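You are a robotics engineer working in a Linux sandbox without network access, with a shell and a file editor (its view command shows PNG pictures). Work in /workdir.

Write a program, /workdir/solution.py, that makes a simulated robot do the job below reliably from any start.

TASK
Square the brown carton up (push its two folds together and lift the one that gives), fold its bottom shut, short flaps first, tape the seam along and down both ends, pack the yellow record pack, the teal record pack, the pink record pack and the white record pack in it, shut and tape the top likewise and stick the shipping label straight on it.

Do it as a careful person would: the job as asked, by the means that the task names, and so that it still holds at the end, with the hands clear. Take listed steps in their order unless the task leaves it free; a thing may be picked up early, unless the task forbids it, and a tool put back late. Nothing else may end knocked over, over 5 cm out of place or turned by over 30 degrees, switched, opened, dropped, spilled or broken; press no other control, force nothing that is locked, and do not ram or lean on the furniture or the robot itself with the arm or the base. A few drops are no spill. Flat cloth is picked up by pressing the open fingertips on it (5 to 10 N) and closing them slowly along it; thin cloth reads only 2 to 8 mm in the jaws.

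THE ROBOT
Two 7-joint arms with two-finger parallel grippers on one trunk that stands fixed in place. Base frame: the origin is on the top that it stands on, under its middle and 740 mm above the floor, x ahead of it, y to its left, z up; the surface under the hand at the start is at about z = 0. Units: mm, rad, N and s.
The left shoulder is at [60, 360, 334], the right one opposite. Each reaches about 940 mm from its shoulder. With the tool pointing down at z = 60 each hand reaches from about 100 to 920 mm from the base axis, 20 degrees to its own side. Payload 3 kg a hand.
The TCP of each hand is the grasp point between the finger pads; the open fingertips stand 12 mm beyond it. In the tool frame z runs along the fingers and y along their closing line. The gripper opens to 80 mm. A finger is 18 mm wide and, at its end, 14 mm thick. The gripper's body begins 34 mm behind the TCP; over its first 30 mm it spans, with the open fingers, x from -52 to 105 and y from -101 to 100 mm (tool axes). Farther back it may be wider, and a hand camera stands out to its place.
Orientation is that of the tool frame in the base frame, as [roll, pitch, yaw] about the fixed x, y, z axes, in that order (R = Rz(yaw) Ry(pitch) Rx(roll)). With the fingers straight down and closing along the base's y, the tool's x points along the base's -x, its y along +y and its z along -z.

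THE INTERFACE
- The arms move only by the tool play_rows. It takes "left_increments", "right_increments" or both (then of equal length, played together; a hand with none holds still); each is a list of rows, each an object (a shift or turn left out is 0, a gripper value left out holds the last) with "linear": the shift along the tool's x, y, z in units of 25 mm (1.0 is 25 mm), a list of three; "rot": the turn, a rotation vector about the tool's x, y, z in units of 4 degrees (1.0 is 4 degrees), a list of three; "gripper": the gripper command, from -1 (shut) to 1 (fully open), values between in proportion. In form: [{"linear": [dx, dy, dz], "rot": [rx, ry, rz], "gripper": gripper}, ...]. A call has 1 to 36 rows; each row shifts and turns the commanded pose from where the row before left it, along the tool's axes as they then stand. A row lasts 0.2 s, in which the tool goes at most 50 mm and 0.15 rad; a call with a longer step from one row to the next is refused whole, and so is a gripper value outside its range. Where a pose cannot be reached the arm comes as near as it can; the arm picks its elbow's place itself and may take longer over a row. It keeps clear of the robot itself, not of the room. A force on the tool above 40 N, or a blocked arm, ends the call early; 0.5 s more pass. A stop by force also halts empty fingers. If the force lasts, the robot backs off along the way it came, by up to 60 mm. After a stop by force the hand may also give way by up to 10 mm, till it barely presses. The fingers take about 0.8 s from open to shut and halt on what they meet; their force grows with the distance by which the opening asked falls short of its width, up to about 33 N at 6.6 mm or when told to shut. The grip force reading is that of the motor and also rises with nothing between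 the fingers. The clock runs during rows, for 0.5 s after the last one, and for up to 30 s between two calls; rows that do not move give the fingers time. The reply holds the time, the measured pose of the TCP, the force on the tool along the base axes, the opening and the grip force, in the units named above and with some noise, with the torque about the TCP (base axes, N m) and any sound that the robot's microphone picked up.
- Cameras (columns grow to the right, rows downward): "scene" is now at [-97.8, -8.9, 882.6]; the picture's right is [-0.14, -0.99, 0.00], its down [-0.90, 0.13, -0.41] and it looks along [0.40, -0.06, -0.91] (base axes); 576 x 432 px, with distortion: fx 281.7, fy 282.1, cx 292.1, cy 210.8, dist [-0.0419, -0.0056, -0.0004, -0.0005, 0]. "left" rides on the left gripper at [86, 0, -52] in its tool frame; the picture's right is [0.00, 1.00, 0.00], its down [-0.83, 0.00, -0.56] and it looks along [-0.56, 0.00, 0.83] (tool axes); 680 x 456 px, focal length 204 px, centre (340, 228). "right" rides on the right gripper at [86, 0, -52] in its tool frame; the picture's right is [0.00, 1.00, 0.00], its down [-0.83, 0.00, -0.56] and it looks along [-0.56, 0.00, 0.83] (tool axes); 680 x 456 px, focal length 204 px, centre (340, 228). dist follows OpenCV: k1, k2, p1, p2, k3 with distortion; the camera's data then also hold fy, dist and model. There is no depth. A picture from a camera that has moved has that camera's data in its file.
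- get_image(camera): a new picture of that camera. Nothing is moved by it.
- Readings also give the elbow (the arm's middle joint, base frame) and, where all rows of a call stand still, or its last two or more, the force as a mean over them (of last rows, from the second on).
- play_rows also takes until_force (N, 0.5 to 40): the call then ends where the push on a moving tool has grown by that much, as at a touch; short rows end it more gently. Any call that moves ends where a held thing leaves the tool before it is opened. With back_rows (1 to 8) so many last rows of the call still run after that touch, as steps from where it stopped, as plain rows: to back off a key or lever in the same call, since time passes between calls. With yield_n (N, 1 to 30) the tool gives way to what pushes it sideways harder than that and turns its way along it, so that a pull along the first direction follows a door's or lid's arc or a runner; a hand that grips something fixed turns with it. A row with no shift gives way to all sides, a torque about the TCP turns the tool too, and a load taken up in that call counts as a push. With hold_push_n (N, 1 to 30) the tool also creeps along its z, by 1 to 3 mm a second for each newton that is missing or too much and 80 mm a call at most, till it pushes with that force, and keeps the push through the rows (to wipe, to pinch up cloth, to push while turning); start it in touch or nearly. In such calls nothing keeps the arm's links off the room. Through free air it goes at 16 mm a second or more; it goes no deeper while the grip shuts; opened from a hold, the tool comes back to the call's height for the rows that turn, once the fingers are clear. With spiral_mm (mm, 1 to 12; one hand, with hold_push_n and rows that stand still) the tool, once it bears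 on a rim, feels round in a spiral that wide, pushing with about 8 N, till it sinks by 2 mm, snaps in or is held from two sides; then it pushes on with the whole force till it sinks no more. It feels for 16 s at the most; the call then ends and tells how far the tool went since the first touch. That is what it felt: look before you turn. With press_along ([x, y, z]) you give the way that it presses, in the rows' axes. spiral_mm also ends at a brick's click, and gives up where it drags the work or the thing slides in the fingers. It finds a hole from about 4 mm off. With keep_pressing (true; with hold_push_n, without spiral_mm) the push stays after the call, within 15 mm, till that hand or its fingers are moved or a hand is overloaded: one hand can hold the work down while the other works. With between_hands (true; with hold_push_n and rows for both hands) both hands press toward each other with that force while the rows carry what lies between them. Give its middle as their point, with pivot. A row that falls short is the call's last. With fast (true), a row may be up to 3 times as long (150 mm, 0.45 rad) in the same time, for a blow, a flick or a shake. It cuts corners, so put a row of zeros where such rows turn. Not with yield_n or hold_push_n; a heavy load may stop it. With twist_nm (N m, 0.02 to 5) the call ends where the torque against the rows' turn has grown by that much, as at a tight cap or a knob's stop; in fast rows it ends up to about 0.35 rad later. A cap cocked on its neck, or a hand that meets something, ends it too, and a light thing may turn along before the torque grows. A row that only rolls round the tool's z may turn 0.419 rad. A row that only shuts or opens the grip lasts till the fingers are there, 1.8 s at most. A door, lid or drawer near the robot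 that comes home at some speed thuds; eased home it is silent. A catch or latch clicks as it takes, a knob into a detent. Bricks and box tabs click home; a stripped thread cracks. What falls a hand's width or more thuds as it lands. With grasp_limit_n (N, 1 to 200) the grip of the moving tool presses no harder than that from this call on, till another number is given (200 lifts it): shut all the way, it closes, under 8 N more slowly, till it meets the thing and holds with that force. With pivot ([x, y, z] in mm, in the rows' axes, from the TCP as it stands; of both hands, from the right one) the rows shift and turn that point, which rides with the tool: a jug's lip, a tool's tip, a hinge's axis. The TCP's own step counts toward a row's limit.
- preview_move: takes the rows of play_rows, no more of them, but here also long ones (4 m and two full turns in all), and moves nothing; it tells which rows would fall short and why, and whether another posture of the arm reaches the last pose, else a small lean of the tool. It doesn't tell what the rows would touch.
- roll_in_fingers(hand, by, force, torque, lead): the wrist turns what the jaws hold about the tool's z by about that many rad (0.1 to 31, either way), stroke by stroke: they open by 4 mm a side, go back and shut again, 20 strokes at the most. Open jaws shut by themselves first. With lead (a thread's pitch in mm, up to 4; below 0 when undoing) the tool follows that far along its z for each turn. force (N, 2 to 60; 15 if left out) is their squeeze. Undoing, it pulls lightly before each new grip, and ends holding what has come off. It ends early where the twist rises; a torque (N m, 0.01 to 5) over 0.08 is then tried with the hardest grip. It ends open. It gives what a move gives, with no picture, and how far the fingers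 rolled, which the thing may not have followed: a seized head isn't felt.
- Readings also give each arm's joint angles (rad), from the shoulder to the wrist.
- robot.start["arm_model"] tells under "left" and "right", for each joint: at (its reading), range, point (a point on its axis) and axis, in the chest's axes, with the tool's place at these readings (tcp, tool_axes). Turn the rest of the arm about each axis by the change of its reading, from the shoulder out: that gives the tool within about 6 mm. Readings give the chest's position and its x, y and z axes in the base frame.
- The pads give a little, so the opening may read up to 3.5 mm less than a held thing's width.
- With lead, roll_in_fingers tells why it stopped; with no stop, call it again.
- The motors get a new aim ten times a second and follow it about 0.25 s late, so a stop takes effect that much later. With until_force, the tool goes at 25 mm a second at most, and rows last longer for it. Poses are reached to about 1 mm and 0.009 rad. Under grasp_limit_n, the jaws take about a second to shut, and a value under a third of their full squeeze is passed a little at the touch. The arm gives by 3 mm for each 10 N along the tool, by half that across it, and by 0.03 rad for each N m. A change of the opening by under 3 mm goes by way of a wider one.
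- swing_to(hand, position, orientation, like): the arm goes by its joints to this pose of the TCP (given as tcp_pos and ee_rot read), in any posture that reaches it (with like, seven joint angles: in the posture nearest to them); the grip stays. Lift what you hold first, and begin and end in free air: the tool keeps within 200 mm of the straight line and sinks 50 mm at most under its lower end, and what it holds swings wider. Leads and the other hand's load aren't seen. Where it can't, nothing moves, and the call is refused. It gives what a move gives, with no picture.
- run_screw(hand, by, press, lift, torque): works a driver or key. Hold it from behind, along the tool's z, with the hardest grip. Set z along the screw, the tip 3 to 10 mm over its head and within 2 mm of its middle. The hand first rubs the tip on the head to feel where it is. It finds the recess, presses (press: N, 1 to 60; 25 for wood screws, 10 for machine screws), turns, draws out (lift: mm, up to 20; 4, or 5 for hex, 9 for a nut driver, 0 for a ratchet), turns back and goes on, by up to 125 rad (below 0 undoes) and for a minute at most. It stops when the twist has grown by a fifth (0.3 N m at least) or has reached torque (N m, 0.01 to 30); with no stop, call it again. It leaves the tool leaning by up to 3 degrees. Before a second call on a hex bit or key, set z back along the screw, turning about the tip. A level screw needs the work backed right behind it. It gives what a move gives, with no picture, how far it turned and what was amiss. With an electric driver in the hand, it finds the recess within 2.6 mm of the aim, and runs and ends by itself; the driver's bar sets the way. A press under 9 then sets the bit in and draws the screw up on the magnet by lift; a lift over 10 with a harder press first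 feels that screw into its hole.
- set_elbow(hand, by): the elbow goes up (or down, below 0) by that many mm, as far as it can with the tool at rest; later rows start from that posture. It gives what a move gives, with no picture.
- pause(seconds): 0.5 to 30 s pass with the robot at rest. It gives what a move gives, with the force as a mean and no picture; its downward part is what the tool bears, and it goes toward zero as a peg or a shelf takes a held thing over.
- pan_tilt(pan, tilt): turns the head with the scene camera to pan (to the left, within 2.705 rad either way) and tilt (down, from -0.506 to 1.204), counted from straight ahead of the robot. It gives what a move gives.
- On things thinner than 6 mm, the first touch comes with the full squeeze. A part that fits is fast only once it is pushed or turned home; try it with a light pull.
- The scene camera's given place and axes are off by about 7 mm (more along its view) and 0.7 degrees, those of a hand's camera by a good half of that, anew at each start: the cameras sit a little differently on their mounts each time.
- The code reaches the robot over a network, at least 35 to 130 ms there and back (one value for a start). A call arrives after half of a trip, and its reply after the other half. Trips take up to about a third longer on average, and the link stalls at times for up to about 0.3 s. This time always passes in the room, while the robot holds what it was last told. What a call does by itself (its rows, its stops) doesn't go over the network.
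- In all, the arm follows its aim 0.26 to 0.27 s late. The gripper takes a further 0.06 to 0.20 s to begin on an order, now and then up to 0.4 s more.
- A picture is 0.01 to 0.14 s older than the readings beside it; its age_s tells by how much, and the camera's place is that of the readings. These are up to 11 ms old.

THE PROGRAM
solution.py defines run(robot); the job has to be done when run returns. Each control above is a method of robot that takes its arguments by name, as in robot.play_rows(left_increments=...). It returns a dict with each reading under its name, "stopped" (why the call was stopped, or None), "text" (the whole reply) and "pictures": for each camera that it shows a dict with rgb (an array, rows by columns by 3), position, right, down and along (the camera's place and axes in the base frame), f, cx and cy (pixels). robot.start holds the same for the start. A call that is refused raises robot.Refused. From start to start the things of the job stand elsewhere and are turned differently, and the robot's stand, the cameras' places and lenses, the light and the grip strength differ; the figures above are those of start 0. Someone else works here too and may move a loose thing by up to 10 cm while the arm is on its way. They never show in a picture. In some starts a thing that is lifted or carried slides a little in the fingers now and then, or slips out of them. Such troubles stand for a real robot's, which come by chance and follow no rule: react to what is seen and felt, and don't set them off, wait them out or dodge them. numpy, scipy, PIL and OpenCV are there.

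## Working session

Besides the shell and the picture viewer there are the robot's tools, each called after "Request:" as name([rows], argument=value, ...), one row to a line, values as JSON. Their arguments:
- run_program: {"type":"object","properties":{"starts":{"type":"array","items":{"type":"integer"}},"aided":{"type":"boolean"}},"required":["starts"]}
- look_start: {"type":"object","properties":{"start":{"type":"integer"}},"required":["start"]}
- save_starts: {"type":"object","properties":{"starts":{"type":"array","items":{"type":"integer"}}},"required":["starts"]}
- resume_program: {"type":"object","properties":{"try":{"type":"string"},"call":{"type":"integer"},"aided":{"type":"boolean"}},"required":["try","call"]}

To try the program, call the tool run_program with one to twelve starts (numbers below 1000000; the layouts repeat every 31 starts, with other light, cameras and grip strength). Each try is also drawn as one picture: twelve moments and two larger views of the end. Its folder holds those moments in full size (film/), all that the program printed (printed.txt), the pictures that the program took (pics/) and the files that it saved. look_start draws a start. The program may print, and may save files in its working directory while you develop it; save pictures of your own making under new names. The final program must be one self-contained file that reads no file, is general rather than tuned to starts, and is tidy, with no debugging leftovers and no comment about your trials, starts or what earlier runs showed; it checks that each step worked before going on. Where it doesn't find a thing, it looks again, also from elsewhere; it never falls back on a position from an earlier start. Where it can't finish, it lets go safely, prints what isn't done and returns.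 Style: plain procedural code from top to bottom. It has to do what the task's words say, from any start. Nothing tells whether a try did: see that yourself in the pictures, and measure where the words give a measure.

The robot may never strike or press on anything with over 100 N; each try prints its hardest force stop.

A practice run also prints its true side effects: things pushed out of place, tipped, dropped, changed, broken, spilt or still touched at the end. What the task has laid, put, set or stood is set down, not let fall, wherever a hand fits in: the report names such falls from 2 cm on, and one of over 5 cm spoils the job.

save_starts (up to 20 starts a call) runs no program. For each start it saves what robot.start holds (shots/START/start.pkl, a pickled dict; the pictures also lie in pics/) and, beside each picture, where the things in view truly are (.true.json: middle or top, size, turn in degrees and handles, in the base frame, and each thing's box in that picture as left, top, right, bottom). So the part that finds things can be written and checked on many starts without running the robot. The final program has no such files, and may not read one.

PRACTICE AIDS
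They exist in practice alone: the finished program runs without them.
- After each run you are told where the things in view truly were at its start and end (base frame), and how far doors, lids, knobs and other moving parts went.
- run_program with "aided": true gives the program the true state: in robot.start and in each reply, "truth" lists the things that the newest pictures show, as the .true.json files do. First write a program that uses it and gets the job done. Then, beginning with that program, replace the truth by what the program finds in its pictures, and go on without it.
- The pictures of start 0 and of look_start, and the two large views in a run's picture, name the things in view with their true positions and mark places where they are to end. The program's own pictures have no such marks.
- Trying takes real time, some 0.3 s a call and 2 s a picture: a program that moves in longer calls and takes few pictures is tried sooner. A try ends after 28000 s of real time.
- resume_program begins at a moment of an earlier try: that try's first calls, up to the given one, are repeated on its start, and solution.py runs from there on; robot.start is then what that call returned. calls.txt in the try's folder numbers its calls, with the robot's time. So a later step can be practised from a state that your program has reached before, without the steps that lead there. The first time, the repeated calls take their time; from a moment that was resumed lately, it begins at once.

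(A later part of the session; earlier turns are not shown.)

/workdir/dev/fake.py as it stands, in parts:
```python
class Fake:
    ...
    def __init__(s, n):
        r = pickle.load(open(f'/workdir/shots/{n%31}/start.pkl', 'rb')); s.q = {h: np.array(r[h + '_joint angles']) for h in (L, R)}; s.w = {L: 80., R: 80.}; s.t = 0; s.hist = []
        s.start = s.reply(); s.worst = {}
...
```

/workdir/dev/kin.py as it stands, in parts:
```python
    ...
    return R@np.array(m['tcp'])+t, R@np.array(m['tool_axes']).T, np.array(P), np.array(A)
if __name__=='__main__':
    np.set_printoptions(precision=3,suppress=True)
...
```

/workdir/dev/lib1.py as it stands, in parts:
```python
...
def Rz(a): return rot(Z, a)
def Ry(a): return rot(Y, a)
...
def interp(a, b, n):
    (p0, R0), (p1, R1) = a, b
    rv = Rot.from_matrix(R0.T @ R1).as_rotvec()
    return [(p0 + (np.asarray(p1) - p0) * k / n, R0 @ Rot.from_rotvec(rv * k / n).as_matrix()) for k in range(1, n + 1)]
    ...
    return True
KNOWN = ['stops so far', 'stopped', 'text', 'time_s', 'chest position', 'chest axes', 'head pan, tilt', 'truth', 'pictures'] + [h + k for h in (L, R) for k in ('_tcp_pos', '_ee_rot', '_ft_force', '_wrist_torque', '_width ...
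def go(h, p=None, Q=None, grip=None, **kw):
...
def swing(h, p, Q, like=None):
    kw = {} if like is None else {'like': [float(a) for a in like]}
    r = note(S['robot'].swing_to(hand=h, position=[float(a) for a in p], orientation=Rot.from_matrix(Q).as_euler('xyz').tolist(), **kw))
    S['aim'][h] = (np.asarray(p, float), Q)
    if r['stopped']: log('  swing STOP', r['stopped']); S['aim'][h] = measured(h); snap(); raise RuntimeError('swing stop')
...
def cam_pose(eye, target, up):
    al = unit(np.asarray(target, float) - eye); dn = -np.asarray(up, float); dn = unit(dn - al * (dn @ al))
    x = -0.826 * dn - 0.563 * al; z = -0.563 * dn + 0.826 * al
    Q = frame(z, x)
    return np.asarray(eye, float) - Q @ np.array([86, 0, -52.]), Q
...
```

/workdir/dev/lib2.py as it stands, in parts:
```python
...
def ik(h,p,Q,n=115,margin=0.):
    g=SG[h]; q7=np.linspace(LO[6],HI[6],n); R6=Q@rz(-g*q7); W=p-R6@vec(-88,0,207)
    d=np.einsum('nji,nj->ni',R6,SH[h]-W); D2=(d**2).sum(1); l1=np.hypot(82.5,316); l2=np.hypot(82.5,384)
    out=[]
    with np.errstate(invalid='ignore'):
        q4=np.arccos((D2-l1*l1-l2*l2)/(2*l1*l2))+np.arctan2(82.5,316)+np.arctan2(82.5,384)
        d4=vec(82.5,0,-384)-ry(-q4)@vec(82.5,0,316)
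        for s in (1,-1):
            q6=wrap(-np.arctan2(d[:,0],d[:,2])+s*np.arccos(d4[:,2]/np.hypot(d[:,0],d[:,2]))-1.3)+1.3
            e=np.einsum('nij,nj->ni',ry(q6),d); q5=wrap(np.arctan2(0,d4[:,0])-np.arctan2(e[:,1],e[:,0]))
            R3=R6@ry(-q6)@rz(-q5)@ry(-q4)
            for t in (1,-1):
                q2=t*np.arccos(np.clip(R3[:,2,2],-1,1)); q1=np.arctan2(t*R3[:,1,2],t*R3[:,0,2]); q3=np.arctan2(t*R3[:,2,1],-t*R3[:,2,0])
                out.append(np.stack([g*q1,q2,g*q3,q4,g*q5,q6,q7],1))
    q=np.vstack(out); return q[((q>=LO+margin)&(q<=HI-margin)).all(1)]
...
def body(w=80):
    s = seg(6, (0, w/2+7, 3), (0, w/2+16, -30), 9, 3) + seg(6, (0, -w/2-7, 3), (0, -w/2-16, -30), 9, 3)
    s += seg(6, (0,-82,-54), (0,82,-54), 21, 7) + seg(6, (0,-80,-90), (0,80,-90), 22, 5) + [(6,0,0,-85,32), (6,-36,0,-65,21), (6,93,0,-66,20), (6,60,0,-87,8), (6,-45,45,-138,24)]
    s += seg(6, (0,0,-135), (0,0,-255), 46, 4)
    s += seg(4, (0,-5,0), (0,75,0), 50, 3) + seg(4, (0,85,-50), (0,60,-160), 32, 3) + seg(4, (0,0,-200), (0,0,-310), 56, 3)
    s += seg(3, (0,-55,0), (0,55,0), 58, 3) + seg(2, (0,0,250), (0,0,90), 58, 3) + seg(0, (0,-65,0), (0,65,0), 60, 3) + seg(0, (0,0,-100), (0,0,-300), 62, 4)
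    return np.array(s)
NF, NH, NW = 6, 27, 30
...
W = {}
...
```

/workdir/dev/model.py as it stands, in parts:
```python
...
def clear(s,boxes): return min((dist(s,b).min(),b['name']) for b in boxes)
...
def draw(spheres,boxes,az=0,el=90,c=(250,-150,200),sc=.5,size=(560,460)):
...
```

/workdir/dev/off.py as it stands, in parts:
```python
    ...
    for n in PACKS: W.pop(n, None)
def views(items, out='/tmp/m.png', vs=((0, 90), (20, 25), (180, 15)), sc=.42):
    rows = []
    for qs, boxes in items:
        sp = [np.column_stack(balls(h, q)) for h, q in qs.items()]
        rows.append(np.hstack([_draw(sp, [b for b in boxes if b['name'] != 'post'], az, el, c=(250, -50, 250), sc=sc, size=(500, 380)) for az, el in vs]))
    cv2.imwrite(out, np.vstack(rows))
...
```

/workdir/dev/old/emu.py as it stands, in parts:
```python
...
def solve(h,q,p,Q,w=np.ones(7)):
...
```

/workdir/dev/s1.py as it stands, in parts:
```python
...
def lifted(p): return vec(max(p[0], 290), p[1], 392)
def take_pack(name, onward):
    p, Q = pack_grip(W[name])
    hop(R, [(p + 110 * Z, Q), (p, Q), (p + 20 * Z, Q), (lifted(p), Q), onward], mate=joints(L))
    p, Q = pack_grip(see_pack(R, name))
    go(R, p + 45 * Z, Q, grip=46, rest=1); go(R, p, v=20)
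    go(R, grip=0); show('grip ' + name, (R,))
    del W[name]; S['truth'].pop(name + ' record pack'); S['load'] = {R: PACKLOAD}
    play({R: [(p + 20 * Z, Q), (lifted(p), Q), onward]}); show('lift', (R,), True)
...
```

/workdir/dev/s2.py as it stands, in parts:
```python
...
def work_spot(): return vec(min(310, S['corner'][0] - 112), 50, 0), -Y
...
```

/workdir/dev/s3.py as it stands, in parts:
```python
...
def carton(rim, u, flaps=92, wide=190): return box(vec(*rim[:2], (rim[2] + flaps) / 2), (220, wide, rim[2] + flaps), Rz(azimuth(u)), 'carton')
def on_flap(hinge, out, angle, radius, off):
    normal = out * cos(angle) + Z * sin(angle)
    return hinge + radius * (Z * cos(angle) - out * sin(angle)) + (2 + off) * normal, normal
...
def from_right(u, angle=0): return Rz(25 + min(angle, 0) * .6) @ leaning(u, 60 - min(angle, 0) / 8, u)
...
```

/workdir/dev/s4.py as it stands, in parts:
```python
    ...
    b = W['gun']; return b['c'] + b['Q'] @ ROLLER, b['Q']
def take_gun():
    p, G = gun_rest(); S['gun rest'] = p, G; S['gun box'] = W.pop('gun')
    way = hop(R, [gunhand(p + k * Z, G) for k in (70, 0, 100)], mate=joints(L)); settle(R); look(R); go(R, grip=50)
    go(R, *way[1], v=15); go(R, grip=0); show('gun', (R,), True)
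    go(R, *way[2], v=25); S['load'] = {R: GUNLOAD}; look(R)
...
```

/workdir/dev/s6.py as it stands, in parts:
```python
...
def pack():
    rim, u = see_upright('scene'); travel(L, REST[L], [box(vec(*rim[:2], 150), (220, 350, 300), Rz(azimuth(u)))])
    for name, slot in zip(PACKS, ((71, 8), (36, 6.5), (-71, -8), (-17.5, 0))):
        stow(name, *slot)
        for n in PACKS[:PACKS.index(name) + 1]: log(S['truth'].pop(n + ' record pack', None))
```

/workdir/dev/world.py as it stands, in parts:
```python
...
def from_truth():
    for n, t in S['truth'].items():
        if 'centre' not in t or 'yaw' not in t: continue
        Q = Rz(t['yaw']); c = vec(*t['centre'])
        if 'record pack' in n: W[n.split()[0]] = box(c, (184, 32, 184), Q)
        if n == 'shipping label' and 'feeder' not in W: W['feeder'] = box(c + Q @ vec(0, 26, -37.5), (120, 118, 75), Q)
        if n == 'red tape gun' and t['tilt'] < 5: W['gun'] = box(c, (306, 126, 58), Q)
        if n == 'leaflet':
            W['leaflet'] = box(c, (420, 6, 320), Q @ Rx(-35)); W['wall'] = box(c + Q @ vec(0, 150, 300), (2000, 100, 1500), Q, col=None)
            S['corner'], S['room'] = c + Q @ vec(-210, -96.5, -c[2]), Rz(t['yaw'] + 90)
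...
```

```bash
mkdir -p /workdir/src && cd /workdir/src && cat > a_base.py <<'EOF'
"""Squares the carton up, tapes its bottom, packs the four record packs, tapes its top and labels it.

Lengths are in mm and angles in degrees, but joint angles in rad.  A pose is a pair (position, axes),
and a way is a list of poses.
"""
import re

import cv2
import numpy as np
from scipy.spatial.transform import Rotation

L, R, SCENE = 'left', 'right', 'scene'
X, Y, Z = np.eye(3)
PACKS = ('yellow', 'teal', 'pink', 'white')

STATE = {}   # the robot, its newest readings and what has been measured
AIM = {}     # hand -> its commanded pose
LOAD = {}    # hand -> balls (x, y, z, radius in the tool frame) round what it carries
THINGS = {}  # name -> box round a thing that the arms have to keep clear of
HEARD = []   # sounds that the microphone has picked up


class Trouble(Exception):
    """A step did not work."""


class Slipped(Trouble):
    """What a hand held has left it."""


# ---------------------------------------------------------------- geometry

def vec(*numbers):
    return np.array(numbers, float)


def unit(v):
    return v / np.linalg.norm(v, axis=-1, keepdims=True)


def length(v):
    return np.linalg.norm(v, axis=-1)


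def sin(angle):
    return np.sin(np.radians(angle))


def cos(angle):
    return np.cos(np.radians(angle))


def rot(axis, angle):
    return Rotation.from_rotvec(np.multiply.outer(np.radians(angle), axis)).as_matrix()


def azimuth(v):
    return np.degrees(np.arctan2(v[1], v[0]))


def wrapped(angle, period=360):
    return (angle + period / 2) % period - period / 2


def frame(z, x):
    """Axes with this z, and with x as near to the given one as it can be."""
    z = unit(z)
    x = unit(x - z * (x @ z))
    return np.column_stack([x, np.cross(z, x), z])


def leaning(out, lean, camera):
    """Tool axes with the fingers down, the wrist leant toward out and the hand camera on the given side."""
    return frame(-Z * cos(lean) - out * sin(lean), camera)


def touching(point, normal, axes, opening=0):
    """The pose in which the fingertips, centred on the point, just touch the plane through it."""
    depth = 9 * abs(normal @ axes[:, 0]) + (opening / 2 + 14) * abs(normal @ axes[:, 1])
    return point - 12 * axes[:, 2] + depth * normal, axes


def viewing(eye, target, up):
    """The pose that puts the hand camera at eye, looking at the target."""
    view = frame(target - eye, up)
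    axes = view @ rot(Y, 34.3)
    return eye - axes @ vec(86, 0, -52), axes


def box(centre, size, axes=np.eye(3)):
    return dict(centre=vec(*centre), half=vec(*size) / 2, axes=axes)


def gap(centres, radii, block):
    """Distances from balls to a box."""
    d = np.abs((centres - block['centre']) @ block['axes']) - block['half']
    return length(np.maximum(d, 0)) + np.minimum(d.max(-1), 0) - radii


def apart(centres, radii, centres2, radii2):
    """The least distance between two sets of balls."""
    return (length(centres[..., :, None, :] - centres2[..., None, :, :]) - radii[:, None] - radii2).min((-1, -2))


def between(a, b, count):
    """So many poses, evenly spaced after a and ending with b."""
    turn = Rotation.from_matrix(a[1].T @ b[1]).as_rotvec()
    shares = np.arange(1, count + 1)[:, None] / count
    return list(zip(a[0] + shares * (b[0] - a[0]), a[1] @ Rotation.from_rotvec(shares * turn).as_matrix()))


def steps(a, b, stride, turn):
    """How many steps of at most stride mm and turn rad lead from pose a to pose b."""
    need = max(length(b[0] - a[0]) / stride, Rotation.from_matrix(a[1].T @ b[1]).magnitude() / turn)
    return max(1, int(np.ceil(need - 1e-6)))


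def in_step(ways, stride=24, turn=0.11):
    """The hands' ways cut into short steps that they take together."""
    fine = {hand: way[:1] for hand, way in ways.items()}
    for poses in list(zip(*ways.values()))[1:]:
        count = max(steps(fine[hand][-1], pose, stride, turn) for hand, pose in zip(ways, poses))
        for hand, pose in zip(ways, poses):
            fine[hand] += between(fine[hand][-1], pose, count)
    return fine


def both(poses):
    """A way for each hand, from a list of {hand: pose}."""
    return {hand: [pose[hand] for pose in poses] for hand in (L, R)}


def script(moves):
    """One way for each hand from a row of moves; a hand that a move leaves out holds still."""
    ways = {L: [], R: []}
    for move in moves:
        count = len(next(iter(move.values())))
        for hand in ways:
            ways[hand] += move.get(hand, ways[hand][-1:] * count)
    return ways


# ---------------------------------------------------------------- readings and straight moves

def other(hand):
    return L if hand == R else R


def measured(hand):
    now = STATE['readings']
    return vec(*now[hand + '_tcp_pos']), Rotation.from_euler('xyz', now[hand + '_ee_rot']).as_matrix()


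def force(hand):
    now = STATE['readings']
    return vec(*now.get(hand + '_mean force', now[hand + '_ft_force']))


def width(hand):
    return STATE['readings'][hand + '_width']


def joints(hand):
    return vec(*STATE['readings'][hand + '_joint angles'])


def command(name, **arguments):
    """Calls a control that moves the robot, and tells why it was stopped ('' if it was not)."""
    reply = STATE['readings'] = getattr(STATE['robot'], name)(**arguments)
    HEARD.extend(re.findall(r'\w+', reply.get('heard') or ''))
    stopped = reply['stopped'] or ''
    if stopped:
        AIM.update({hand: measured(hand) for hand in (L, R)})
    if 'left the tool' in stopped:
        raise Slipped('it slipped out of the fingers')
    return stopped


def rows(way, opening):
    result = []
    for (p, axes), (p2, axes2) in zip(way, way[1:]):
        turn = np.degrees(Rotation.from_matrix(axes.T @ axes2).as_rotvec())
        result.append({'linear': ((p2 - p) @ axes / 25).tolist(), 'rot': (turn / 4).tolist()})
        if opening is not None:
            result[-1]['gripper'] = opening / 40 - 1
    return result


def play(ways, grips=None, stride=45, turn=0.14, rest=0, retries=0, **options):
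    """Moves the hands together along their ways, and then holds still for rest rows.

    After a stop by force it creeps on past that place, so many times.
    """
    ways = in_step({hand: [AIM[hand]] + way + way[-1:] * rest for hand, way in ways.items()}, stride, turn)
    count = len(next(iter(ways.values())))
    for first in range(0, count - 1, 36):
        before = dict(AIM)
        part = {hand: way[first:first + 37] for hand, way in ways.items()}
        increments = {hand + '_increments': rows(way, (grips or {}).get(hand)) for hand, way in part.items()}
        stopped = command('play_rows', **increments, **options)
        if stopped and retries:
            row = re.search(r'row (\d+)', stopped)
            onward = min(first + (int(row[1]) - 1 if row else 36), count - 1)
            remaining = {hand: ways.get(hand, [before[hand]] * count)[onward:] for hand in (L, R)}
            play({hand: way[:3] for hand, way in remaining.items()}, grips, 1.5, turn, 0, retries - 1)
            return play({hand: way[3:] or way[-1:] for hand, way in remaining.items()},
                        grips, stride, turn, rest, retries - 1)
        if stopped:
            raise Trouble(stopped)
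        if any('out of reach' in key for key in STATE['readings']):
            AIM.update({hand: measured(hand) for hand in ways})
            raise Trouble('a pose was out of reach')
        for hand, way in part.items():
            AIM[hand] = (measured(hand)[0], way[-1][1]) if 'hold_push_n' in options else way[-1]


def go(hand, *poses, grip=None, **options):
    play({hand: list(poses) or [AIM[hand]]}, {hand: grip}, **options)


def moved(pose, shift):
    return pose[0] + shift, pose[1]


def shift(hand, by, **options):
    go(hand, moved(AIM[hand], by), **options)


def feel(shifts, newtons, stride=1.5):
    """Shifts the hands slowly until they meet something, and tells whether they did."""
    start = dict(AIM)
    ways = in_step({hand: [start[hand], moved(start[hand], by)] for hand, by in shifts.items()}, stride)
    stopped = command('play_rows', until_force=newtons,
                      **{hand + '_increments': rows(way, None) for hand, way in ways.items()})
    for hand, by in shifts.items():
        if not stopped:
            AIM[hand] = ways[hand][-1]
        elif "row's line" in stopped:
            AIM[hand] = moved(start[hand], unit(by) * ((measured(hand)[0] - start[hand][0]) @ unit(by)))
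    return bool(stopped)


def bear_down(hand, newtons, weight=0):
    """Raises or lowers the hand till it presses down with that force, and tells by how much it did."""
    start = AIM[hand][0]
    for _ in range(6):
        excess = force(hand)[2] + weight - newtons
        if abs(excess) < 1.5:
            return AIM[hand][0] - start
        shift(hand, Z * np.clip(excess / 2.5, -2.5, 2.5), stride=1.3, rest=3, retries=1)
    raise Trouble('the carton is not where the hand should press on it')


def settle(*hands):
    """Takes out what is left between the commanded poses and the measured ones."""
    ways = {hand: [AIM[hand]] for hand in hands}
    AIM.update({hand: measured(hand) for hand in hands})
    play(ways)


EOF
cat > b_arm.py <<'EOF'
# ---------------------------------------------------------------- the arms: postures and swings

LOWEST = vec(-2.862, -1.728, -2.862, 0.105, -2.862, -0.576, -3.648)
HIGHEST = vec(2.862, 1.728, 2.862, 3.037, 2.862, 3.124, 2.077)
EASY = vec(0, 0, 0, 2.3, 0, 1.2, -0.8)
ASIDE = {L: vec(-1.4, -0.1, 0, 2.1, 0, 1.15, -0.6), R: vec(-1.5, -0.5, 0, 2.2, 0, 1.4, -0.6)}
SHOULDER = {L: vec(60, 360, 334), R: vec(60, -360, 334)}
SIGN = {L: -1, R: 1}
UPPER_ARM, FOREARM, WRIST = vec(82.5, 0, 316), vec(-82.5, 0, 384), vec(-88, 0, 207)
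FIXED = [box((0, 0, 450), (50, 50, 900)), box((0, 0, 25), (110, 110, 50)), box((0, 0, 75), (190, 46, 30)),
         box((300, -150, -20), (900, 1600, 40))]  # the head's post, its foot, its bracket and the table


def ball_rows(*strings):
    """Balls (link, x, y, z, radius) from strings of them (link, first centre, last centre, radius, count)."""
    return np.array([(link, *centre, radius) for link, first, last, radius, count in strings
                     for centre in np.linspace(first, last, count)])


BODY = ball_rows(
    (6, (0, 47, 3), (0, 56, -30), 9, 3), (6, (0, -47, 3), (0, -56, -30), 9, 3),
    (6, (0, -82, -54), (0, 82, -54), 21, 7), (6, (0, -80, -90), (0, 80, -90), 22, 5), (6, (0, 0, -85), 0, 32, 1),
    (6, (-36, 0, -65), 0, 21, 1), (6, (93, 0, -66), 0, 20, 1), (6, (60, 0, -87), 0, 8, 1),
    (6, (-45, 45, -138), 0, 24, 1), (6, (0, 0, -135), (0, 0, -255), 46, 4),
    (4, (0, -5, 0), (0, 75, 0), 50, 3), (4, (0, 85, -50), (0, 60, -160), 32, 3),
    (4, (0, 0, -200), (0, 0, -310), 56, 3), (3, (0, -55, 0), (0, 55, 0), 58, 3),
    (2, (0, 0, 250), (0, 0, 90), 58, 3), (0, (0, -65, 0), (0, 65, 0), 60, 3), (0, (0, 0, -100), (0, 0, -300), 62, 4))
AT_PALM, AT_WRIST, AT_FOREARM, AT_UPPER_ARM, AT_SHOULDER, AT_BASE = 6, 27, 30, 39, 42, 45  # where parts begin in BODY


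def about_z(angle):
    c, s, o = np.cos(angle), np.sin(angle), np.zeros_like(angle)
    return np.stack([c, -s, o, s, c, o, o, o, o + 1], -1).reshape(np.shape(angle) + (3, 3))


def about_y(angle):
    c, s, o = np.cos(angle), np.sin(angle), np.zeros_like(angle)
    return np.stack([c, o, s, o, o + 1, o, -s, o, c], -1).reshape(np.shape(angle) + (3, 3))


def links(hand, q):
    """Origins and axes of the seven links in the postures q; the last link is the tool."""
    axes = [np.eye(3)]
    for k in range(7):
        axes.append(axes[-1] @ (about_y(q[..., k]) if k % 2 else about_z(SIGN[hand] * q[..., k])))
    elbow = SHOULDER[hand] + axes[3] @ UPPER_ARM
    wrist = elbow + axes[4] @ FOREARM
    shoulder = np.broadcast_to(SHOULDER[hand], elbow.shape)
    origins = [shoulder, shoulder, shoulder, elbow, wrist, wrist, wrist + axes[6] @ WRIST]
    return np.stack(origins, -2), np.stack(axes[1:], -3)


def tool(hand, q):
    origins, axes = links(hand, q)
    return origins[..., 6, :], axes[..., 6, :, :]


def balls(hand, q, body=BODY):
    origins, axes = links(hand, q)
    k = body[:, 0].astype(int)
    return origins[..., k, :] + (axes[..., k, :, :] @ body[:, 1:4, None])[..., 0], body[:, 4]


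def postures(hand, pose):
    """Postures, all somewhat different, that put the tool in this pose."""
    q7 = np.linspace(LOWEST[6], HIGHEST[6], 230)
    flange = pose[1] @ about_z(-SIGN[hand] * q7)
    back = np.einsum('nji,nj->ni', flange, SHOULDER[hand] - pose[0] + flange @ WRIST)
    a, b = length(UPPER_ARM), length(FOREARM)
    found = []
    with np.errstate(invalid='ignore'):
        q4 = np.arccos((length(back) ** 2 - a * a - b * b) / (2 * a * b)) + np.arccos(UPPER_ARM @ FOREARM / (a * b))
        folded = -FOREARM - about_y(-q4) @ UPPER_ARM
        for wrist_side in (1, -1):
            q6 = wrist_side * np.arccos(folded[:, 2] / length(back[:, ::2])) - np.arctan2(back[:, 0], back[:, 2])
            q6 = wrapped(q6 - 1.3, 2 * np.pi) + 1.3
            turned = np.einsum('nij,nj->ni', about_y(q6), back)
            q5 = wrapped(np.arctan2(0, folded[:, 0]) - np.arctan2(turned[:, 1], turned[:, 0]), 2 * np.pi)
            upper = flange @ about_y(-q6) @ about_z(-q5) @ about_y(-q4)
            for side in (1, -1):
                q1 = np.arctan2(side * upper[:, 1, 2], side * upper[:, 0, 2])
                q2 = side * np.arccos(np.clip(upper[:, 2, 2], -1, 1))
                q3 = np.arctan2(side * upper[:, 2, 1], -side * upper[:, 2, 0])
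                found.append(np.stack([SIGN[hand] * q1, q2, SIGN[hand] * q3, q4, SIGN[hand] * q5, q6, q7], 1))
    found = np.vstack(found)
    kept = np.empty((0, 7))
    for q in found[((found > LOWEST + 0.02) & (found < HIGHEST - 0.02)).all(1)]:
        if (np.abs(kept - q).max(1) > 0.12).all():
            kept = np.vstack([kept, q])
    return kept


def trace(hand, starts, way):
    """The postures (step, start, joint) through which the arm follows the way, moving its joints the least."""
    result = [np.atleast_2d(starts)]
    for p, wanted in in_step({hand: way}, 25, 0.12)[hand][1:]:
        q = result[-1]
        for _ in range(3):
            origins, axes = links(hand, q)
            spins = np.where(np.arange(7)[:, None] % 2, axes[..., 1], SIGN[hand] * axes[..., 2])
            jacobian = np.concatenate([np.cross(spins, origins[:, 6:] - origins) / 1000, spins], -1)
            error = np.hstack([(p - origins[:, 6]) / 1000, np.cross(axes[:, 6], wanted, axis=-2).sum(-1) / 2])
            normal = jacobian.swapaxes(1, 2) @ jacobian + 1e-5 * np.eye(6)
            q = q + (jacobian @ np.linalg.solve(normal, error[..., None]))[..., 0]
        result.append(q)
    return np.array(result)


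def room():
    return FIXED + list(THINGS.values())


def strain(hand, traced, work=(), alone=False):
    """For each start of a trace, how near it comes to joint limits and to things (1 is about touching).

    The hand and wrist may enter the boxes in work.  If alone, the other arm counts only with its base.
    """
    slack = np.minimum(traced - LOWEST, HIGHEST - traced).min((0, 2)).clip(-1)
    slack[np.abs(np.diff(traced, axis=0, prepend=traced[:1])).max((0, 2)) > 0.5] = -1
    c, r = balls(hand, traced)
    c2, r2 = balls(other(hand), joints(other(hand)), BODY[AT_BASE if alone else AT_PALM:])

    def nearest(first, last, blocks):
        return [gap(c[..., first:last, :], r[first:last], block).min((0, 2)) for block in blocks]

    palm = np.min(nearest(AT_PALM, AT_WRIST, room()), 0)
    arm = np.min(nearest(AT_WRIST, AT_BASE, room()) + nearest(AT_FOREARM + 3, AT_BASE, work), 0)
    arm = np.minimum(arm, apart(c[..., AT_WRIST:AT_BASE, :], r[AT_WRIST:AT_BASE], c2, r2).min(0))
    own = apart(c[..., :AT_FOREARM, :], r[:AT_FOREARM], c[..., AT_UPPER_ARM:, :], r[AT_UPPER_ARM:]).min(0)
    inward = (SIGN[hand] * (links(hand, traced)[0][..., 3, 1] - SHOULDER[hand][1])).max(0)
    stretch = 0.55 - traced[..., 3].min(0).clip(0)
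    return (np.exp(-palm / 3) + np.exp(-slack / 0.04) + np.exp(-arm / 12) + np.exp(-own / 12) + np.exp(stretch / 0.08)
            + ((inward - 60).clip(0) / 400) ** 2 + 0.03 * length(traced[0] - EASY))


def ranked(hand, way, work=(), alone=False):
    """(strain, posture) for the postures in which the way can be begun, the best one first."""
    starts = postures(hand, way[0])
    if not len(starts):
        return [(np.inf, None)]
    costs = strain(hand, trace(hand, starts, way), work, alone) + 0.02 * length(starts - joints(hand))
    return [(costs[k], starts[k]) for k in np.argsort(costs)]


def clearance(hand, q, blocks):
    """How much room the arm and its load have in the postures q."""
    load = np.insert(LOAD.get(hand, np.empty((0, 4))), 0, 6, axis=1)
    c, r = balls(hand, q, np.vstack([load, BODY]))
    near, far, end = (len(load) + k for k in (AT_FOREARM, AT_UPPER_ARM, AT_SHOULDER))
    gaps = [gap(c[..., :end, :], r[:end], block).min(-1) for block in blocks]
    gaps.append(apart(c[..., :end, :], r[:end], *balls(other(hand), joints(other(hand)))) - 30)
    gaps.append(apart(c[..., :near, :], r[:near], c[..., far:, :], r[far:]) - 15)
    return np.min(gaps + [100 * q[..., 3] - 40], 0)


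def route(hand, goal, blocks, seed):
    """Postures from the present one to the goal, with free straight moves of the joints between them."""
    start = joints(hand)
    ends = clearance(hand, np.array([start, goal]), blocks) - 3
    random = np.random.default_rng(seed)

    def reach(a, b):
        q = np.linspace(a, b, int(np.abs(b - a).max() / 0.07) + 2)
        need = np.minimum(ends[0] + 25 * length(q - start), ends[1] + 25 * length(q - goal)).clip(max=35)
        for k in range(0, len(q), 12):
            tight = clearance(hand, q[k:k + 12], blocks) < need[k:k + 12]
            if tight.any():
                return q[:k + np.argmax(tight)], False
        return q, True

    def shortened(path):
        short = [start]
        while len(path) > 1:
            path = path[next(k for k in range(len(path) - 1, 0, -1) if k == 1 or reach(path[0], path[k])[1]):]
            short.append(path[0])
        return short

    def grow(tree, q):
        branch = min(tree, key=lambda path: np.sum((path[-1] - q) ** 2))
        free, arrived = reach(branch[-1], q)
        tree += [branch + [k] for k in (free if arrived else free[:-2])[:0:-8][::-1]]
        return arrived

    if reach(start, goal)[1]:
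        return [start, goal]
    trees, found = [[[start]], [[goal]]], []
    for k in range(500):
        scatter = random.normal(0, min(0.3 + k / 60, 1.1), 7)
        grow(trees[k % 2], np.clip(start + (goal - start) * random.uniform() + scatter, LOWEST + 0.2, HIGHEST - 0.2))
        if grow(trees[1 - k % 2], trees[k % 2][-1][-1]):
            found.append(shortened(trees[0][-1] + trees[1][-1][-2::-1]))
            trees = [[[start]], [[goal]]]
        if found and k + 10 * len(found) > 50:
            break
    if not found:
        raise Trouble('there is no free way for the %s arm' % hand)
    path = min(found, key=lambda path: length(np.diff(path, axis=0)).sum())
    for share in (1, 0.5, 0.3):
        for k in range(1, len(path) - 1):
            for joint in np.eye(7):
                q = path[k] + share * joint * ((path[k - 1] + path[k + 1]) / 2 - path[k])
                if reach(q, path[k - 1])[1] and reach(q, path[k + 1])[1]:
                    path[k] = q
    return shortened(path)


def legs(hand, a, b):
    """The move from posture a to b, cut into swings in which the tool keeps near to a straight line."""
    p = tool(hand, np.linspace(a, b, 20))[0]
    if length(p - np.linspace(p[0], p[-1], 20)).max() < 160 and p[:, 2].min() > min(p[0, 2], p[-1, 2]) - 35:
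        return [b]
    return legs(hand, a, (a + b) / 2) + legs(hand, (a + b) / 2, b)


def swing(hand, q, blocks, halvings=2):
    """Swings the arm into a posture and tells whether it got there.  A refused swing is halved, or done by rows."""
    pose = tool(hand, q)
    try:
        stopped = command('swing_to', hand=hand, position=pose[0].tolist(), like=q.tolist(),
                          orientation=Rotation.from_matrix(pose[1]).as_euler('xyz').tolist())
    except STATE['robot'].Refused:
        way = list(zip(*tool(hand, np.linspace(joints(hand), q, 6))))
        traced = trace(hand, joints(hand), way)[:, 0]
        free = clearance(hand, traced, blocks)
        within = np.all((traced > LOWEST + 0.02) & (traced < HIGHEST - 0.02))
        if not (within and np.abs(traced[-1] - q).max() < 0.25 and free.min() > min(25, free[0] - 5, free[-1] - 5)):
            halves = (joints(hand) + q) / 2, q
            return halvings > 0 and all(swing(hand, half, blocks, halvings - 1) for half in halves)
        go(hand, *way[1:], stride=30, turn=0.1)
    else:
        if stopped:
            raise Trouble(stopped)
        AIM[hand] = pose if steps(pose, measured(hand), 6, 0.04) == 1 else measured(hand)
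    return np.abs(joints(hand) - q).max() < 0.3


def travel(hand, goal, work=()):
    """Takes the arm to a posture, round everything that is in the way."""
    blocks = room() + list(work)
    if np.abs(joints(hand) - goal).max() < 0.02:
        return
    for seed in range(3):
        path = route(hand, goal, blocks, seed)
        if all(swing(hand, q, blocks) for a, b in zip(path, path[1:]) for q in legs(hand, a, b)):
            return
    raise Trouble('the %s arm does not get into its posture' % hand)


def take_best(options, work):
    """Travels to the best of the options (strain, {hand: posture}, result) that can be reached; gives its result."""
    failed = []
    for cost, goals, result in sorted(options, key=lambda option: option[0]):
        if cost > 4 or len(failed) > 2:
            break
        if any(np.abs(goals[hand] - q).max() < 0.6 for hand, q in failed):
            continue
        try:
            for hand in sorted(goals, key=lambda hand: clearance(hand, goals[hand], []) < 10):
                travel(hand, goals[hand], work)
            return result
        except Slipped:
            raise
        except Trouble:
            failed.append((hand, goals[hand]))
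    raise Trouble('no posture of the arms reaches there')


def hop(hand, *ways, work=(), alone=False):
    """Takes the arm to the beginning of the way that it can follow best, and tells which one that is."""
    return take_best([(cost, {hand: q}, k) for k, way in enumerate(ways)
                      for cost, q in ranked(hand, way, work, alone)], work)


def hop_both(ways, work=()):
    """Takes both arms to the beginnings of their ways, in postures in which they keep clear of each other."""
    ways = in_step(ways)
    starts, costs, bodies = {}, {}, {}
    for hand in (L, R):
        good = ranked(hand, ways[hand], work, alone=True)
        if good[0][1] is None:
            raise Trouble('the %s arm does not reach there' % hand)
        good = good[:max(4, sum(cost < good[0][0] + 0.3 for cost, _ in good))]
        costs[hand], starts[hand] = zip(*good[::len(good) // 20 + 1])
        bodies[hand] = balls(hand, trace(hand, np.array(starts[hand]), ways[hand])[::2], BODY[AT_PALM:AT_SHOULDER])
    options = []
    for a, left in enumerate(starts[L]):
        gaps = apart(bodies[L][0][:, a, None], bodies[L][1], *bodies[R]).min(0)
        options += [(costs[L][a] + costs[R][b] + np.exp(-gaps[b] / 10), {L: left, R: right}, None)
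                    for b, right in enumerate(starts[R])]
    take_best(options, work)


EOF
cd /workdir/dev; cat > t6.py <<'EOF'
exec(open('/workdir/dev/off.py').read())
print(cam_pose(vec(0,0,300), vec(10,20,0), -X)[1], frame(vec(10,20,-300), -X) @ rot(Y, 34.3))
load(7); rim = work_spot()[0] + 208 * Z; u = -Y; far = X
b = body(0)[:NH]
def gaps(Q, a, off=25):
    p, Q = touching(*on_flap(rim + 91.5 * far + 82 * u, far, a, 77 - abs(a) / 7, off), Q)
    c = p + b[:, 1:4] @ Q.T; r = b[:, 4]
    flap = box(on_flap(rim + 91.5 * far, far, a, 46, -2)[0], (4, 206, 92), Ry(-a))
    return [round(gap(c[k:], r[k:], B).min()) for B, k in ((carton(rim, u, 0), 0), (flap, NF), (W['leaflet'], 0))]
print(gaps(from_right(u, -70), -70))
res = []
for az in (0, 10, 20, 25):
  for lean in (60, 70, 80):
    for roll in (-60, -45, -30, 0, 30, 45, 60):
        Q = Rz(az) @ leaning(u, lean, u) @ Rz(roll); g = gaps(Q, -70, 18) + gaps(Q, -70, 0)[1:2]; res.append((min(g), az, lean, roll, g))
for r in sorted(res)[::-1][:6]: print(r)
EOF
python3 t6.py
```

```text
[[-0.8 -0.  -0.5]
 [-0.   1.   0.1]
 [ 0.5  0.1 -0.8]] [[-0.8 -0.  -0.5]
 [-0.   1.   0.1]
 [ 0.5  0.1 -0.8]]
[-9, 1, 9]
(2, 0, 60, 0, [18, 15, 2, 17])
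(-1, 0, 60, 60, [43, 10, -1, 18])
(-2, 25, 60, -45, [62, 10, -2, 12])
(-2, 10, 80, -45, [41, 20, -2, 18])
(-2, 0, 60, -30, [27, 11, -2, 17])
(-3, 25, 60, -60, [64, 6, -3, 11])
```

```bash
cd /workdir/dev; sed -i 's/for az in (0, 10, 20, 25)/for az in (-15, -8, 0, 10, 25, 40)/; s/for lean in (60, 70, 80)/for lean in (40, 45, 50, 55, 60, 70)/; s/for roll in (.*):/for roll in range(-75, 76, 15):/; s/\[:6\]/[:12]/; 2d' t6.py; python3 t6.py
```

```text
[-9, 1, 9]
(12, 0, 55, -15, [20, 12, 17, 17])
(12, -8, 70, 75, [20, 12, 12, 20])
(11, 0, 60, -15, [20, 14, 11, 17])
(11, -8, 60, -30, [17, 12, 11, 19])
(11, -8, 55, 0, [13, 11, 12, 18])
(11, -15, 60, -45, [17, 11, 11, 19])
(11, -15, 55, 60, [19, 11, 26, 19])
(10, -8, 60, 75, [20, 10, 23, 18])
(10, -8, 60, 60, [31, 10, 10, 18])
(10, -8, 55, 75, [20, 10, 28, 18])
(10, -8, 55, 60, [30, 10, 16, 18])
(10, -8, 55, -15, [10, 12, 25, 18])
```

```bash
cd /workdir/src; wc -l *
python3 - <<'EOF'
import pickle,glob
r=pickle.load(open(sorted(glob.glob('/workdir/runs/061_start25/rec*'))[0],'rb'))
for n,t in r['known'].items(): print({k:v for k,v in t.items() if k not in ('box','handles','moves','shut_open')})
print({k:v for k,v in r['r'].items() if k in ('stopped','stops so far','head pan, tilt') or 'allow' in k})
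EOF
```

```text
  260 a_base.py
  292 b_arm.py
  552 total
{'centre': [540, -180, 133], 'yaw': -90}
{'name': 'shipping label', 'centre': [324.0, -470.0, 75.0], 'size': [76.0, 114.0, 0.0], 'yaw': -90.0, 'tilt': 0, 'foot_top_z': [75.0, 76.0]}
{'name': 'brown carton', 'centre': [410.0, 52.0, 105.0], 'size': [210.0, 206.0, 4.0], 'yaw': -94.0, 'tilt': 90, 'foot_top_z': [2.0, 208.0]}
{'name': 'yellow record pack', 'centre': [391.0, 58.0, 99.0], 'size': [184.0, 32.0, 184.0], 'yaw': -94.0, 'tilt': 0, 'foot_top_z': [7.0, 191.0]}
{'name': 'brown carton inside', 'top': [318.0, 58.0, 8.0], 'size': [198.0, 168.0], 'yaw': -94.0}
{'name': 'teal record pack', 'centre': [358.0, 60.0, 99.0], 'size': [184.0, 32.0, 184.0], 'yaw': 86.0, 'tilt': 0, 'foot_top_z': [7.0, 191.0]}
{'name': 'pink record pack', 'centre': [247.0, 69.0, 99.0], 'size': [184.0, 32.0, 184.0], 'yaw': -93.0, 'tilt': 0, 'foot_top_z': [7.0, 191.0]}
{'name': 'white record pack', 'centre': [301.0, 63.0, 99.0], 'size': [184.0, 32.0, 184.0], 'yaw': 86.0, 'tilt': 0, 'foot_top_z': [7.0, 191.0]}
{'name': 'brown carton back top flap', 'centre': [264.0, 61.0, 234.0], 'axis': [0.06, 1.0, 0.0], 'pivot': [227.0, 64.0, 208.0], 'now': 55.3}
{'name': 'brown carton left top flap', 'centre': [322.0, 119.0, 206.0], 'axis': [1.0, -0.06, 0.0], 'pivot': [325.0, 165.0, 204.0], 'now': 87.8}
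{'name': 'brown carton right top flap', 'centre': [315.0, -3.0, 206.0], 'axis': [-1.0, 0.06, 0.0], 'pivot': [312.0, -49.0, 204.0], 'now': 87.8}
{'name': 'brown carton front top flap', 'centre': [384.0, 54.0, 245.0], 'axis': [-0.06, -1.0, 0.0], 'pivot': [410.0, 52.0, 208.0], 'now': 35.5}
{'name': 'brown carton back wall', 'centre': [227.0, 64.0, 105.0], 'axis': [0.0, 0.0, -1.0], 'pivot': [222.0, -41.0, 105.0], 'now': 90.1}
{'name': 'brown carton left wall', 'centre': [325.0, 165.0, 105.0], 'axis': [0.0, 0.0, -1.0], 'pivot': [235.0, 168.0, 105.0], 'now': 89.9}
{'name': 'brown carton right wall', 'centre': [312.0, -49.0, 105.0], 'axis': [0.0, 0.0, -1.0], 'pivot': [402.0, -53.0, 105.0], 'now': 89.9}
{'name': 'brown carton back bottom flap', 'centre': [272.0, 61.0, 2.0], 'axis': [-0.06, -1.0, 0.0], 'pivot': [227.0, 64.0, 2.0], 'now': 90.0}
{'name': 'brown carton left bottom flap', 'centre': [322.0, 119.0, 5.0], 'axis': [-1.0, 0.06, 0.0], 'pivot': [325.0, 165.0, 6.0], 'now': 89.8}
{'name': 'brown carton right bottom flap', 'centre': [315.0, -3.0, 5.0], 'axis': [1.0, -0.06, 0.0], 'pivot': [312.0, -49.0, 6.0], 'now': 89.8}
{'stopped': None, "right joints allow a turn about the tool's z of": [4.189, -1.396], 'head pan, tilt': [-0.222, 1.107], 'stops so far': '2, the hardest at 45 N'}
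```

```bash
cd /workdir/src && cat > d_job.py <<'EOF'
# ---------------------------------------------------------------- making room

PACK_BALLS = np.array([(x, 0, z, 24) for x in (-74, -25, 25, 74) for z in (10, 60, 110, 154)])


def survey():
    """Finds everything on the table."""
    see_start()
    travel(L, ASIDE[L])
    hop(R, [viewing(vec(320, -170, 420), vec(300, -170, 0), -X)])
    middle = look(R)
    hop(R, [viewing(vec(300, -640, 400), vec(230, -620, 0), -X)])
    see_table(middle + look(R, SCENE))


def over_pack(pack, up=0):
    x = pack['axes'][:, 0]
    return vec(*pack['centre'][:2], 172 + up), frame(-Z, x * np.sign(x @ (SHOULDER[R] - pack['centre'])))


def take_pack(name, plan, work=()):
    """Grips a pack and gives the rest of its way.  plan(pack) lists the ways that it may go, from above it on."""
    for _ in range(4):
        k = hop(R, *plan(THINGS[name]), work=work)
        if not see_pack(name, look(R)):
            continue
        go(R, moved(plan(THINGS[name])[k][1], 40 * Z), grip=48, rest=1)
        if see_pack(name, look(R)):
            way = plan(THINGS[name])[k]
            go(R, moved(way[1], 32 * Z), way[1], stride=16)
            go(R, grip=0)
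            if 24 < width(R) < 37:
                del THINGS[name]
                LOAD[R] = PACK_BALLS
                return way[2:]
            go(R, grip=48)
        shift(R, 70 * Z)
    raise Trouble('the %s pack cannot be gripped' % name)


def free_spot(name):
    """A place on the right of the table where a pack can stand out of the way."""
    foot = np.array([(u, 0, 40) for u in range(-80, 81, 20)])
    grid = np.array([(x, y, 0) for x in range(-200, 100, 4) for y in range(-780, -600, 10)])
    spots = STATE['corner'] + grid @ STATE['table'].T
    for yaw in (90, 60, 120, 0):
        axes = STATE['table'] @ rot(Z, yaw)
        free = (gap(spots, 125, THINGS['wall']) > 0) & (length((spots - SHOULDER[R])[:, :2]) > 360)
        for thing in THINGS.keys() - {name}:
            free &= gap(spots[:, None] + foot @ axes.T, 16, THINGS[thing]).min(1) > (27 if thing in PACKS else 15)
        if free.any():
            return box(spots[free][np.argmax(spots[free] @ vec(1, -1.5, 0))] + 92 * Z, (184, 32, 184), axes)
    raise Trouble('there is no free place for the %s pack' % name)


def park(name):
    """Stands a pack aside, because the carton needs its place."""
    passing = vec(400, -120, 400), frame(-Z, rot(Z, -120) @ X)

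    def plan(pack):
        high = moved(over_pack(pack, 220), max(290 - pack['centre'][0], 0) * X)
        return [[over_pack(pack, 110), over_pack(pack), over_pack(pack, 20), high, passing]]

    def cost(way):
        return strain(R, trace(R, joints(R), [AIM[R]] + way))[0]

    goal = free_spot(name)
    go(R, *take_pack(name, plan))
    spot, axes = over_pack(goal)
    spin = (azimuth(axes[:, 0]) - azimuth(passing[1][:, 0])) % 180
    halfway = vec(min(430, STATE['corner'][0]), -480, 400)
    ways = [[(p, rot(Z, share * angle) @ passing[1]) for p, share in ((halfway, 0.5), (spot + 220 * Z, 1),
                                                                       (spot + 22 * Z, 1))]
            for angle in (spin - 180, spin)]
    if min(map(cost, ways)) > 0.2:
        command('set_elbow', hand=R, by=400)
    go(R, *min(ways, key=cost))
    see_held_pack(name)
    if not feel({R: -28 * Z}, 4):
        raise Trouble('the %s pack does not meet the table' % name)
    let_go(R, 44)
    THINGS[name] = goal
    shift(R, 70 * Z)


def let_go(hand, opening):
    go(hand, grip=opening, rest=2)
    LOAD.pop(hand, None)


# ---------------------------------------------------------------- squaring the carton up

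def squaring_place():
    """Where the flat carton's left fold is to lie, left of the leaflet, and the direction to its right fold."""
    ahead, left = STATE['table'][:, 0], STATE['table'][:, 1]
    fold = STATE['corner'] + 470 * left
    return fold + ahead * (355 - fold[0]) / ahead[0], -left


def dragging(fold, u):
    """The way of the left hand that drags the flat carton round the leaflet to the squaring place."""
    goal, u2 = squaring_place()
    ahead = np.cross(Z, u2)
    spin = wrapped(azimuth(u2) - azimuth(u))
    middle, end = fold + 195 * u, goal + 195 * u2
    half = 197 * (cos(spin) + abs(sin(spin)))
    first, second = middle, end
    if (middle - end) @ u2 > 45:
        first, second = (p + ahead * min(0, (STATE['corner'] - p) @ ahead - reach - 10)
                         for p, reach in ((middle - (half - 150) * u2, half), (end, 200)))
    way = []
    for p, angle in ((middle, 0), (first, 0), ((2 * first + second) / 3, spin / 2), ((first + 2 * second) / 3, spin),
                     (second, spin), (end, spin)):
        along = rot(Z, angle) @ u
        p = p - 110 * along + 80 * np.cross(Z, along)
        axes = rot(along, -np.clip((450 - p[0]) / 3.5, 0, 40)) @ frame(-Z, np.cross(along, Z))
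        way.append((p + 12 * Z - axes @ vec(-9, 0, 12), axes))
    return [moved(way[0], 80 * Z)] + way


def drag():
    """Drags the flat carton to where both hands can get at its folds."""
    goal, u2 = squaring_place()
    for _ in range(5):
        see_flat(look(SCENE))
        fold, u = STATE['flat']
        if length(fold + 390 * u - goal - 390 * u2) < 45 and length(fold - goal) < 25 and abs((fold - goal) @ u) < 18:
            return
        hop(L, dragging(fold, u))
        if not see_flat(look(L, SCENE)):
            continue
        way = dragging(*STATE['flat'])
        go(L, moved(way[1], 8 * Z), grip=80)
        if not feel({L: -13 * Z}, 3):
            raise Trouble('the flat carton is not under the hand')
        for p, axes in way[1:]:
            down = -(AIM[L][1] + axes)[2]
            go(L, (vec(*p[:2], AIM[L][0][2] + (AIM[L][1] - axes)[2] @ vec(-9, 0, 12)), axes),
               stride=25, turn=0.05, rest=2, hold_push_n=11, press_along=unit(down).tolist())
        shift(L, 100 * Z)
        STATE['flat'] = goal, u2
        travel(L, ASIDE[L])
    raise Trouble('the flat carton does not follow the hand')


def at_folds(crease, u, angle, push, rise=0, tilt=None):
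    """Hand poses with a fingertip's edge in each fold of the carton, opened by angle about its lower crease."""
    tilt = np.interp(angle, (12, 40, 134), (0, 18, 62)) if tilt is None else tilt
    poses = {}
    for hand, side, wall, slope, spare in ((L, -u, 210, tilt, 8), (R, u, 180, angle - tilt, 12)):
        axes = leaning(side, min(angle - slope + spare * max(0, 1 - angle / 90), 45, 24 + 1.6 * slope), side)
        tip = crease + wall * (cos(slope) * side + sin(slope) * Z) - push * side + rise * Z
        poses[hand] = tip - axes @ vec(-9, 0, 11.8), axes
    return poses


def square():
    """Pushes the folds together, lifts the right one, and bends the carton past square since it springs back."""
    def bending(squeeze):
        return ([(angle, np.interp(angle, (10, 35, 90, 134), (squeeze, 2.5, 1.5, -2)))
                 for angle in (2, 4, 7, 10, 13, 17, 22, 28, 35, 45, 55, 65, 78, 90, 102, 114, 125, 134)]
                + [(angle, 0, 0, tilt) for angle, tilt in ((118, 52), (104, 40), (94, 28), (90, 17), (86, 7))])

    def ways(stages):
        return both([{hand: moved(pose, bias[hand]) for hand, pose in at_folds(crease, u, *stage).items()}
                     for stage in stages])

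    bias = {L: 0 * Z, R: 0 * Z}
    stayed = False
    for _ in range(4):
        fold, u = STATE['flat']
        crease = fold + 210 * u + 20 * np.cross(Z, u) + 4 * Z
        if stayed:
            break
        hop_both(ways([(2, -12, 60), (2, -12)] + bending(7)))
        stayed = see_flat(look(L, R, SCENE))
    play(ways([(2, -12, 12)]), {L: 0, R: 0})
    settle(L, R)
    play(ways([(2, -9)]), stride=4, rest=2)
    bias = {hand: (AIM[hand][0] - measured(hand)[0]) * Z for hand in (L, R)}
    if not feel({L: 20 * u, R: -20 * u}, 5):
        raise Trouble('the hands do not meet the folds')
    for hand, pose in at_folds(crease, u, 2, 0).items():
        bias[hand] += u * ((AIM[hand][0] - pose[0]) @ u)
    play(ways([(2, -2), (2, 7)]), stride=2, rest=2)
    stages = bending(7 + np.clip((25 - (force(R) - force(L)) @ u / 2) / 2.8, -2, 4))
    play(ways(stages[:7]), stride=4, turn=0.05)
    play(ways(stages[7:18]), stride=10, turn=0.05, rest=6)
    play(ways(stages[18:]), stride=10, turn=0.05)
    play({L: [moved(AIM[L], -12 * u - 8 * Z)], R: [moved(AIM[R], 15 * u + 5 * Z)]}, stride=3)
    play({L: [moved(AIM[L], -70 * u + 60 * Z)], R: [moved(AIM[R], 60 * u + 20 * Z)]}, {L: 80, R: 80})
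    STATE['lying'] = fold + 114 * u + 94 * Z, u
    see_lying(look(L, R, SCENE))


# ---------------------------------------------------------------- carrying the carton between both hands

def at_walls(centre, u, roll, lean, half):
    """Hand poses with the open fingertips on the two end walls, the cameras rolled about u from straight up."""
    x = rot(u, roll) @ Z
    return {hand: touching(centre + half * out, out, frame(-out * cos(lean) - x * sin(lean), x))
            for hand, out in ((L, -u), (R, u))}


def turning_place():
    return vec(370, (STATE['corner'] + STATE['table'] @ vec(0, 135, 0))[1], 0), -STATE['table'][:, 1]


def working_place():
    return vec(min(310, STATE['corner'][0] - 112), 50, 0), -Y


def carton(flaps, wide=190):
    """A box round the upright carton, with flaps that stand so high."""
    rim, u = STATE['rim']
    return box((*rim[:2], (rim[2] + flaps) / 2), (220, wide, rim[2] + flaps), rot(Z, azimuth(u)))


def carry(plan, see):
    """Takes the carton by its end walls and sets it down elsewhere.

    plan() gives a box round it and the stages (centre, direction, roll, lean) of its way.
    """
    def ways(stages, half):
        return [at_walls(*stage, half) for stage in stages]

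    for _ in range(3):
        block, stages = plan()
        hop_both(both(ways([(stages[0][0] + 25 * Z, *stages[0][1:])], 165) + ways(stages[:1], 128)
                      + ways(stages, 109) + ways(stages[-1:], 150)), [block])
        if see(look(L, R, SCENE)):
            break
    stages = plan()[1]
    play(both(ways(stages[:1], 128)), {L: 80, R: 80}, stride=20, rest=1)
    for half in (106, 104, 102):
        play(both(ways(stages[:1], half)), stride=3, rest=2)
        if (force(R) - force(L)) @ stages[0][1] / 2 > 5:
            break
    else:
        raise Trouble('the carton is not between the hands')
    play(both(ways(stages[1:-1], half)), stride=25, turn=0.08, rest=2)
    if (force(R) - force(L)) @ stages[-1][1] / 2 < 2:
        raise Trouble('the carton has left the hands')
    play(both(ways(stages[-1:], half)), stride=3, rest=1)
    play(both(ways(stages[-1:], 150)), stride=8)


def stand_up():
    """Stands the squared carton on its top flaps at the working place."""
    spot, w = turning_place()
    goal, end = working_place()
    end = rot(Z, 4) @ end

    def plan():
        centre, u = STATE['lying']
        stages = [(centre, u, 40, 0), (centre + 12 * Z, u, 40, 0)]
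        stages += [(spot + (197 * sin(a) + 94 * cos(a) + 12) * Z, w, 40 - a, 0) for a in range(0, 91, 15)]
        stages += [(p, end, -50, 24) for p in (vec(goal[0], spot[1], 209), goal + 209 * Z, goal + 196 * Z)]
        return box(centre, (230, 394, 188), rot(Z, azimuth(u))), stages

    carry(plan, see_lying)
    STATE['rim'] = goal + 297 * Z, end


def turn_over():
    """Stands the carton on its taped bottom."""
    spot, w = turning_place()
    goal, end = working_place()

    def plan():
        rim, u = STATE['rim']
        stages = [(rim - 123 * Z, u, 90, -15), (rim - 108 * Z, u, 90, -15), (vec(rim[0], spot[1], 220), w, 90, -15)]
        stages += [(spot + 220 * Z, w, roll, 0) for roll in range(90, -91, -30)]
        stages += [(p, end, -90, 15) for p in (vec(goal[0], spot[1], 160), goal + 137 * Z, goal + 124 * Z)]
        return carton(2), stages

    carry(plan, lambda pictures: see_upright(pictures, 90, 90, 90))
    STATE['rim'] = goal + 208 * Z, end


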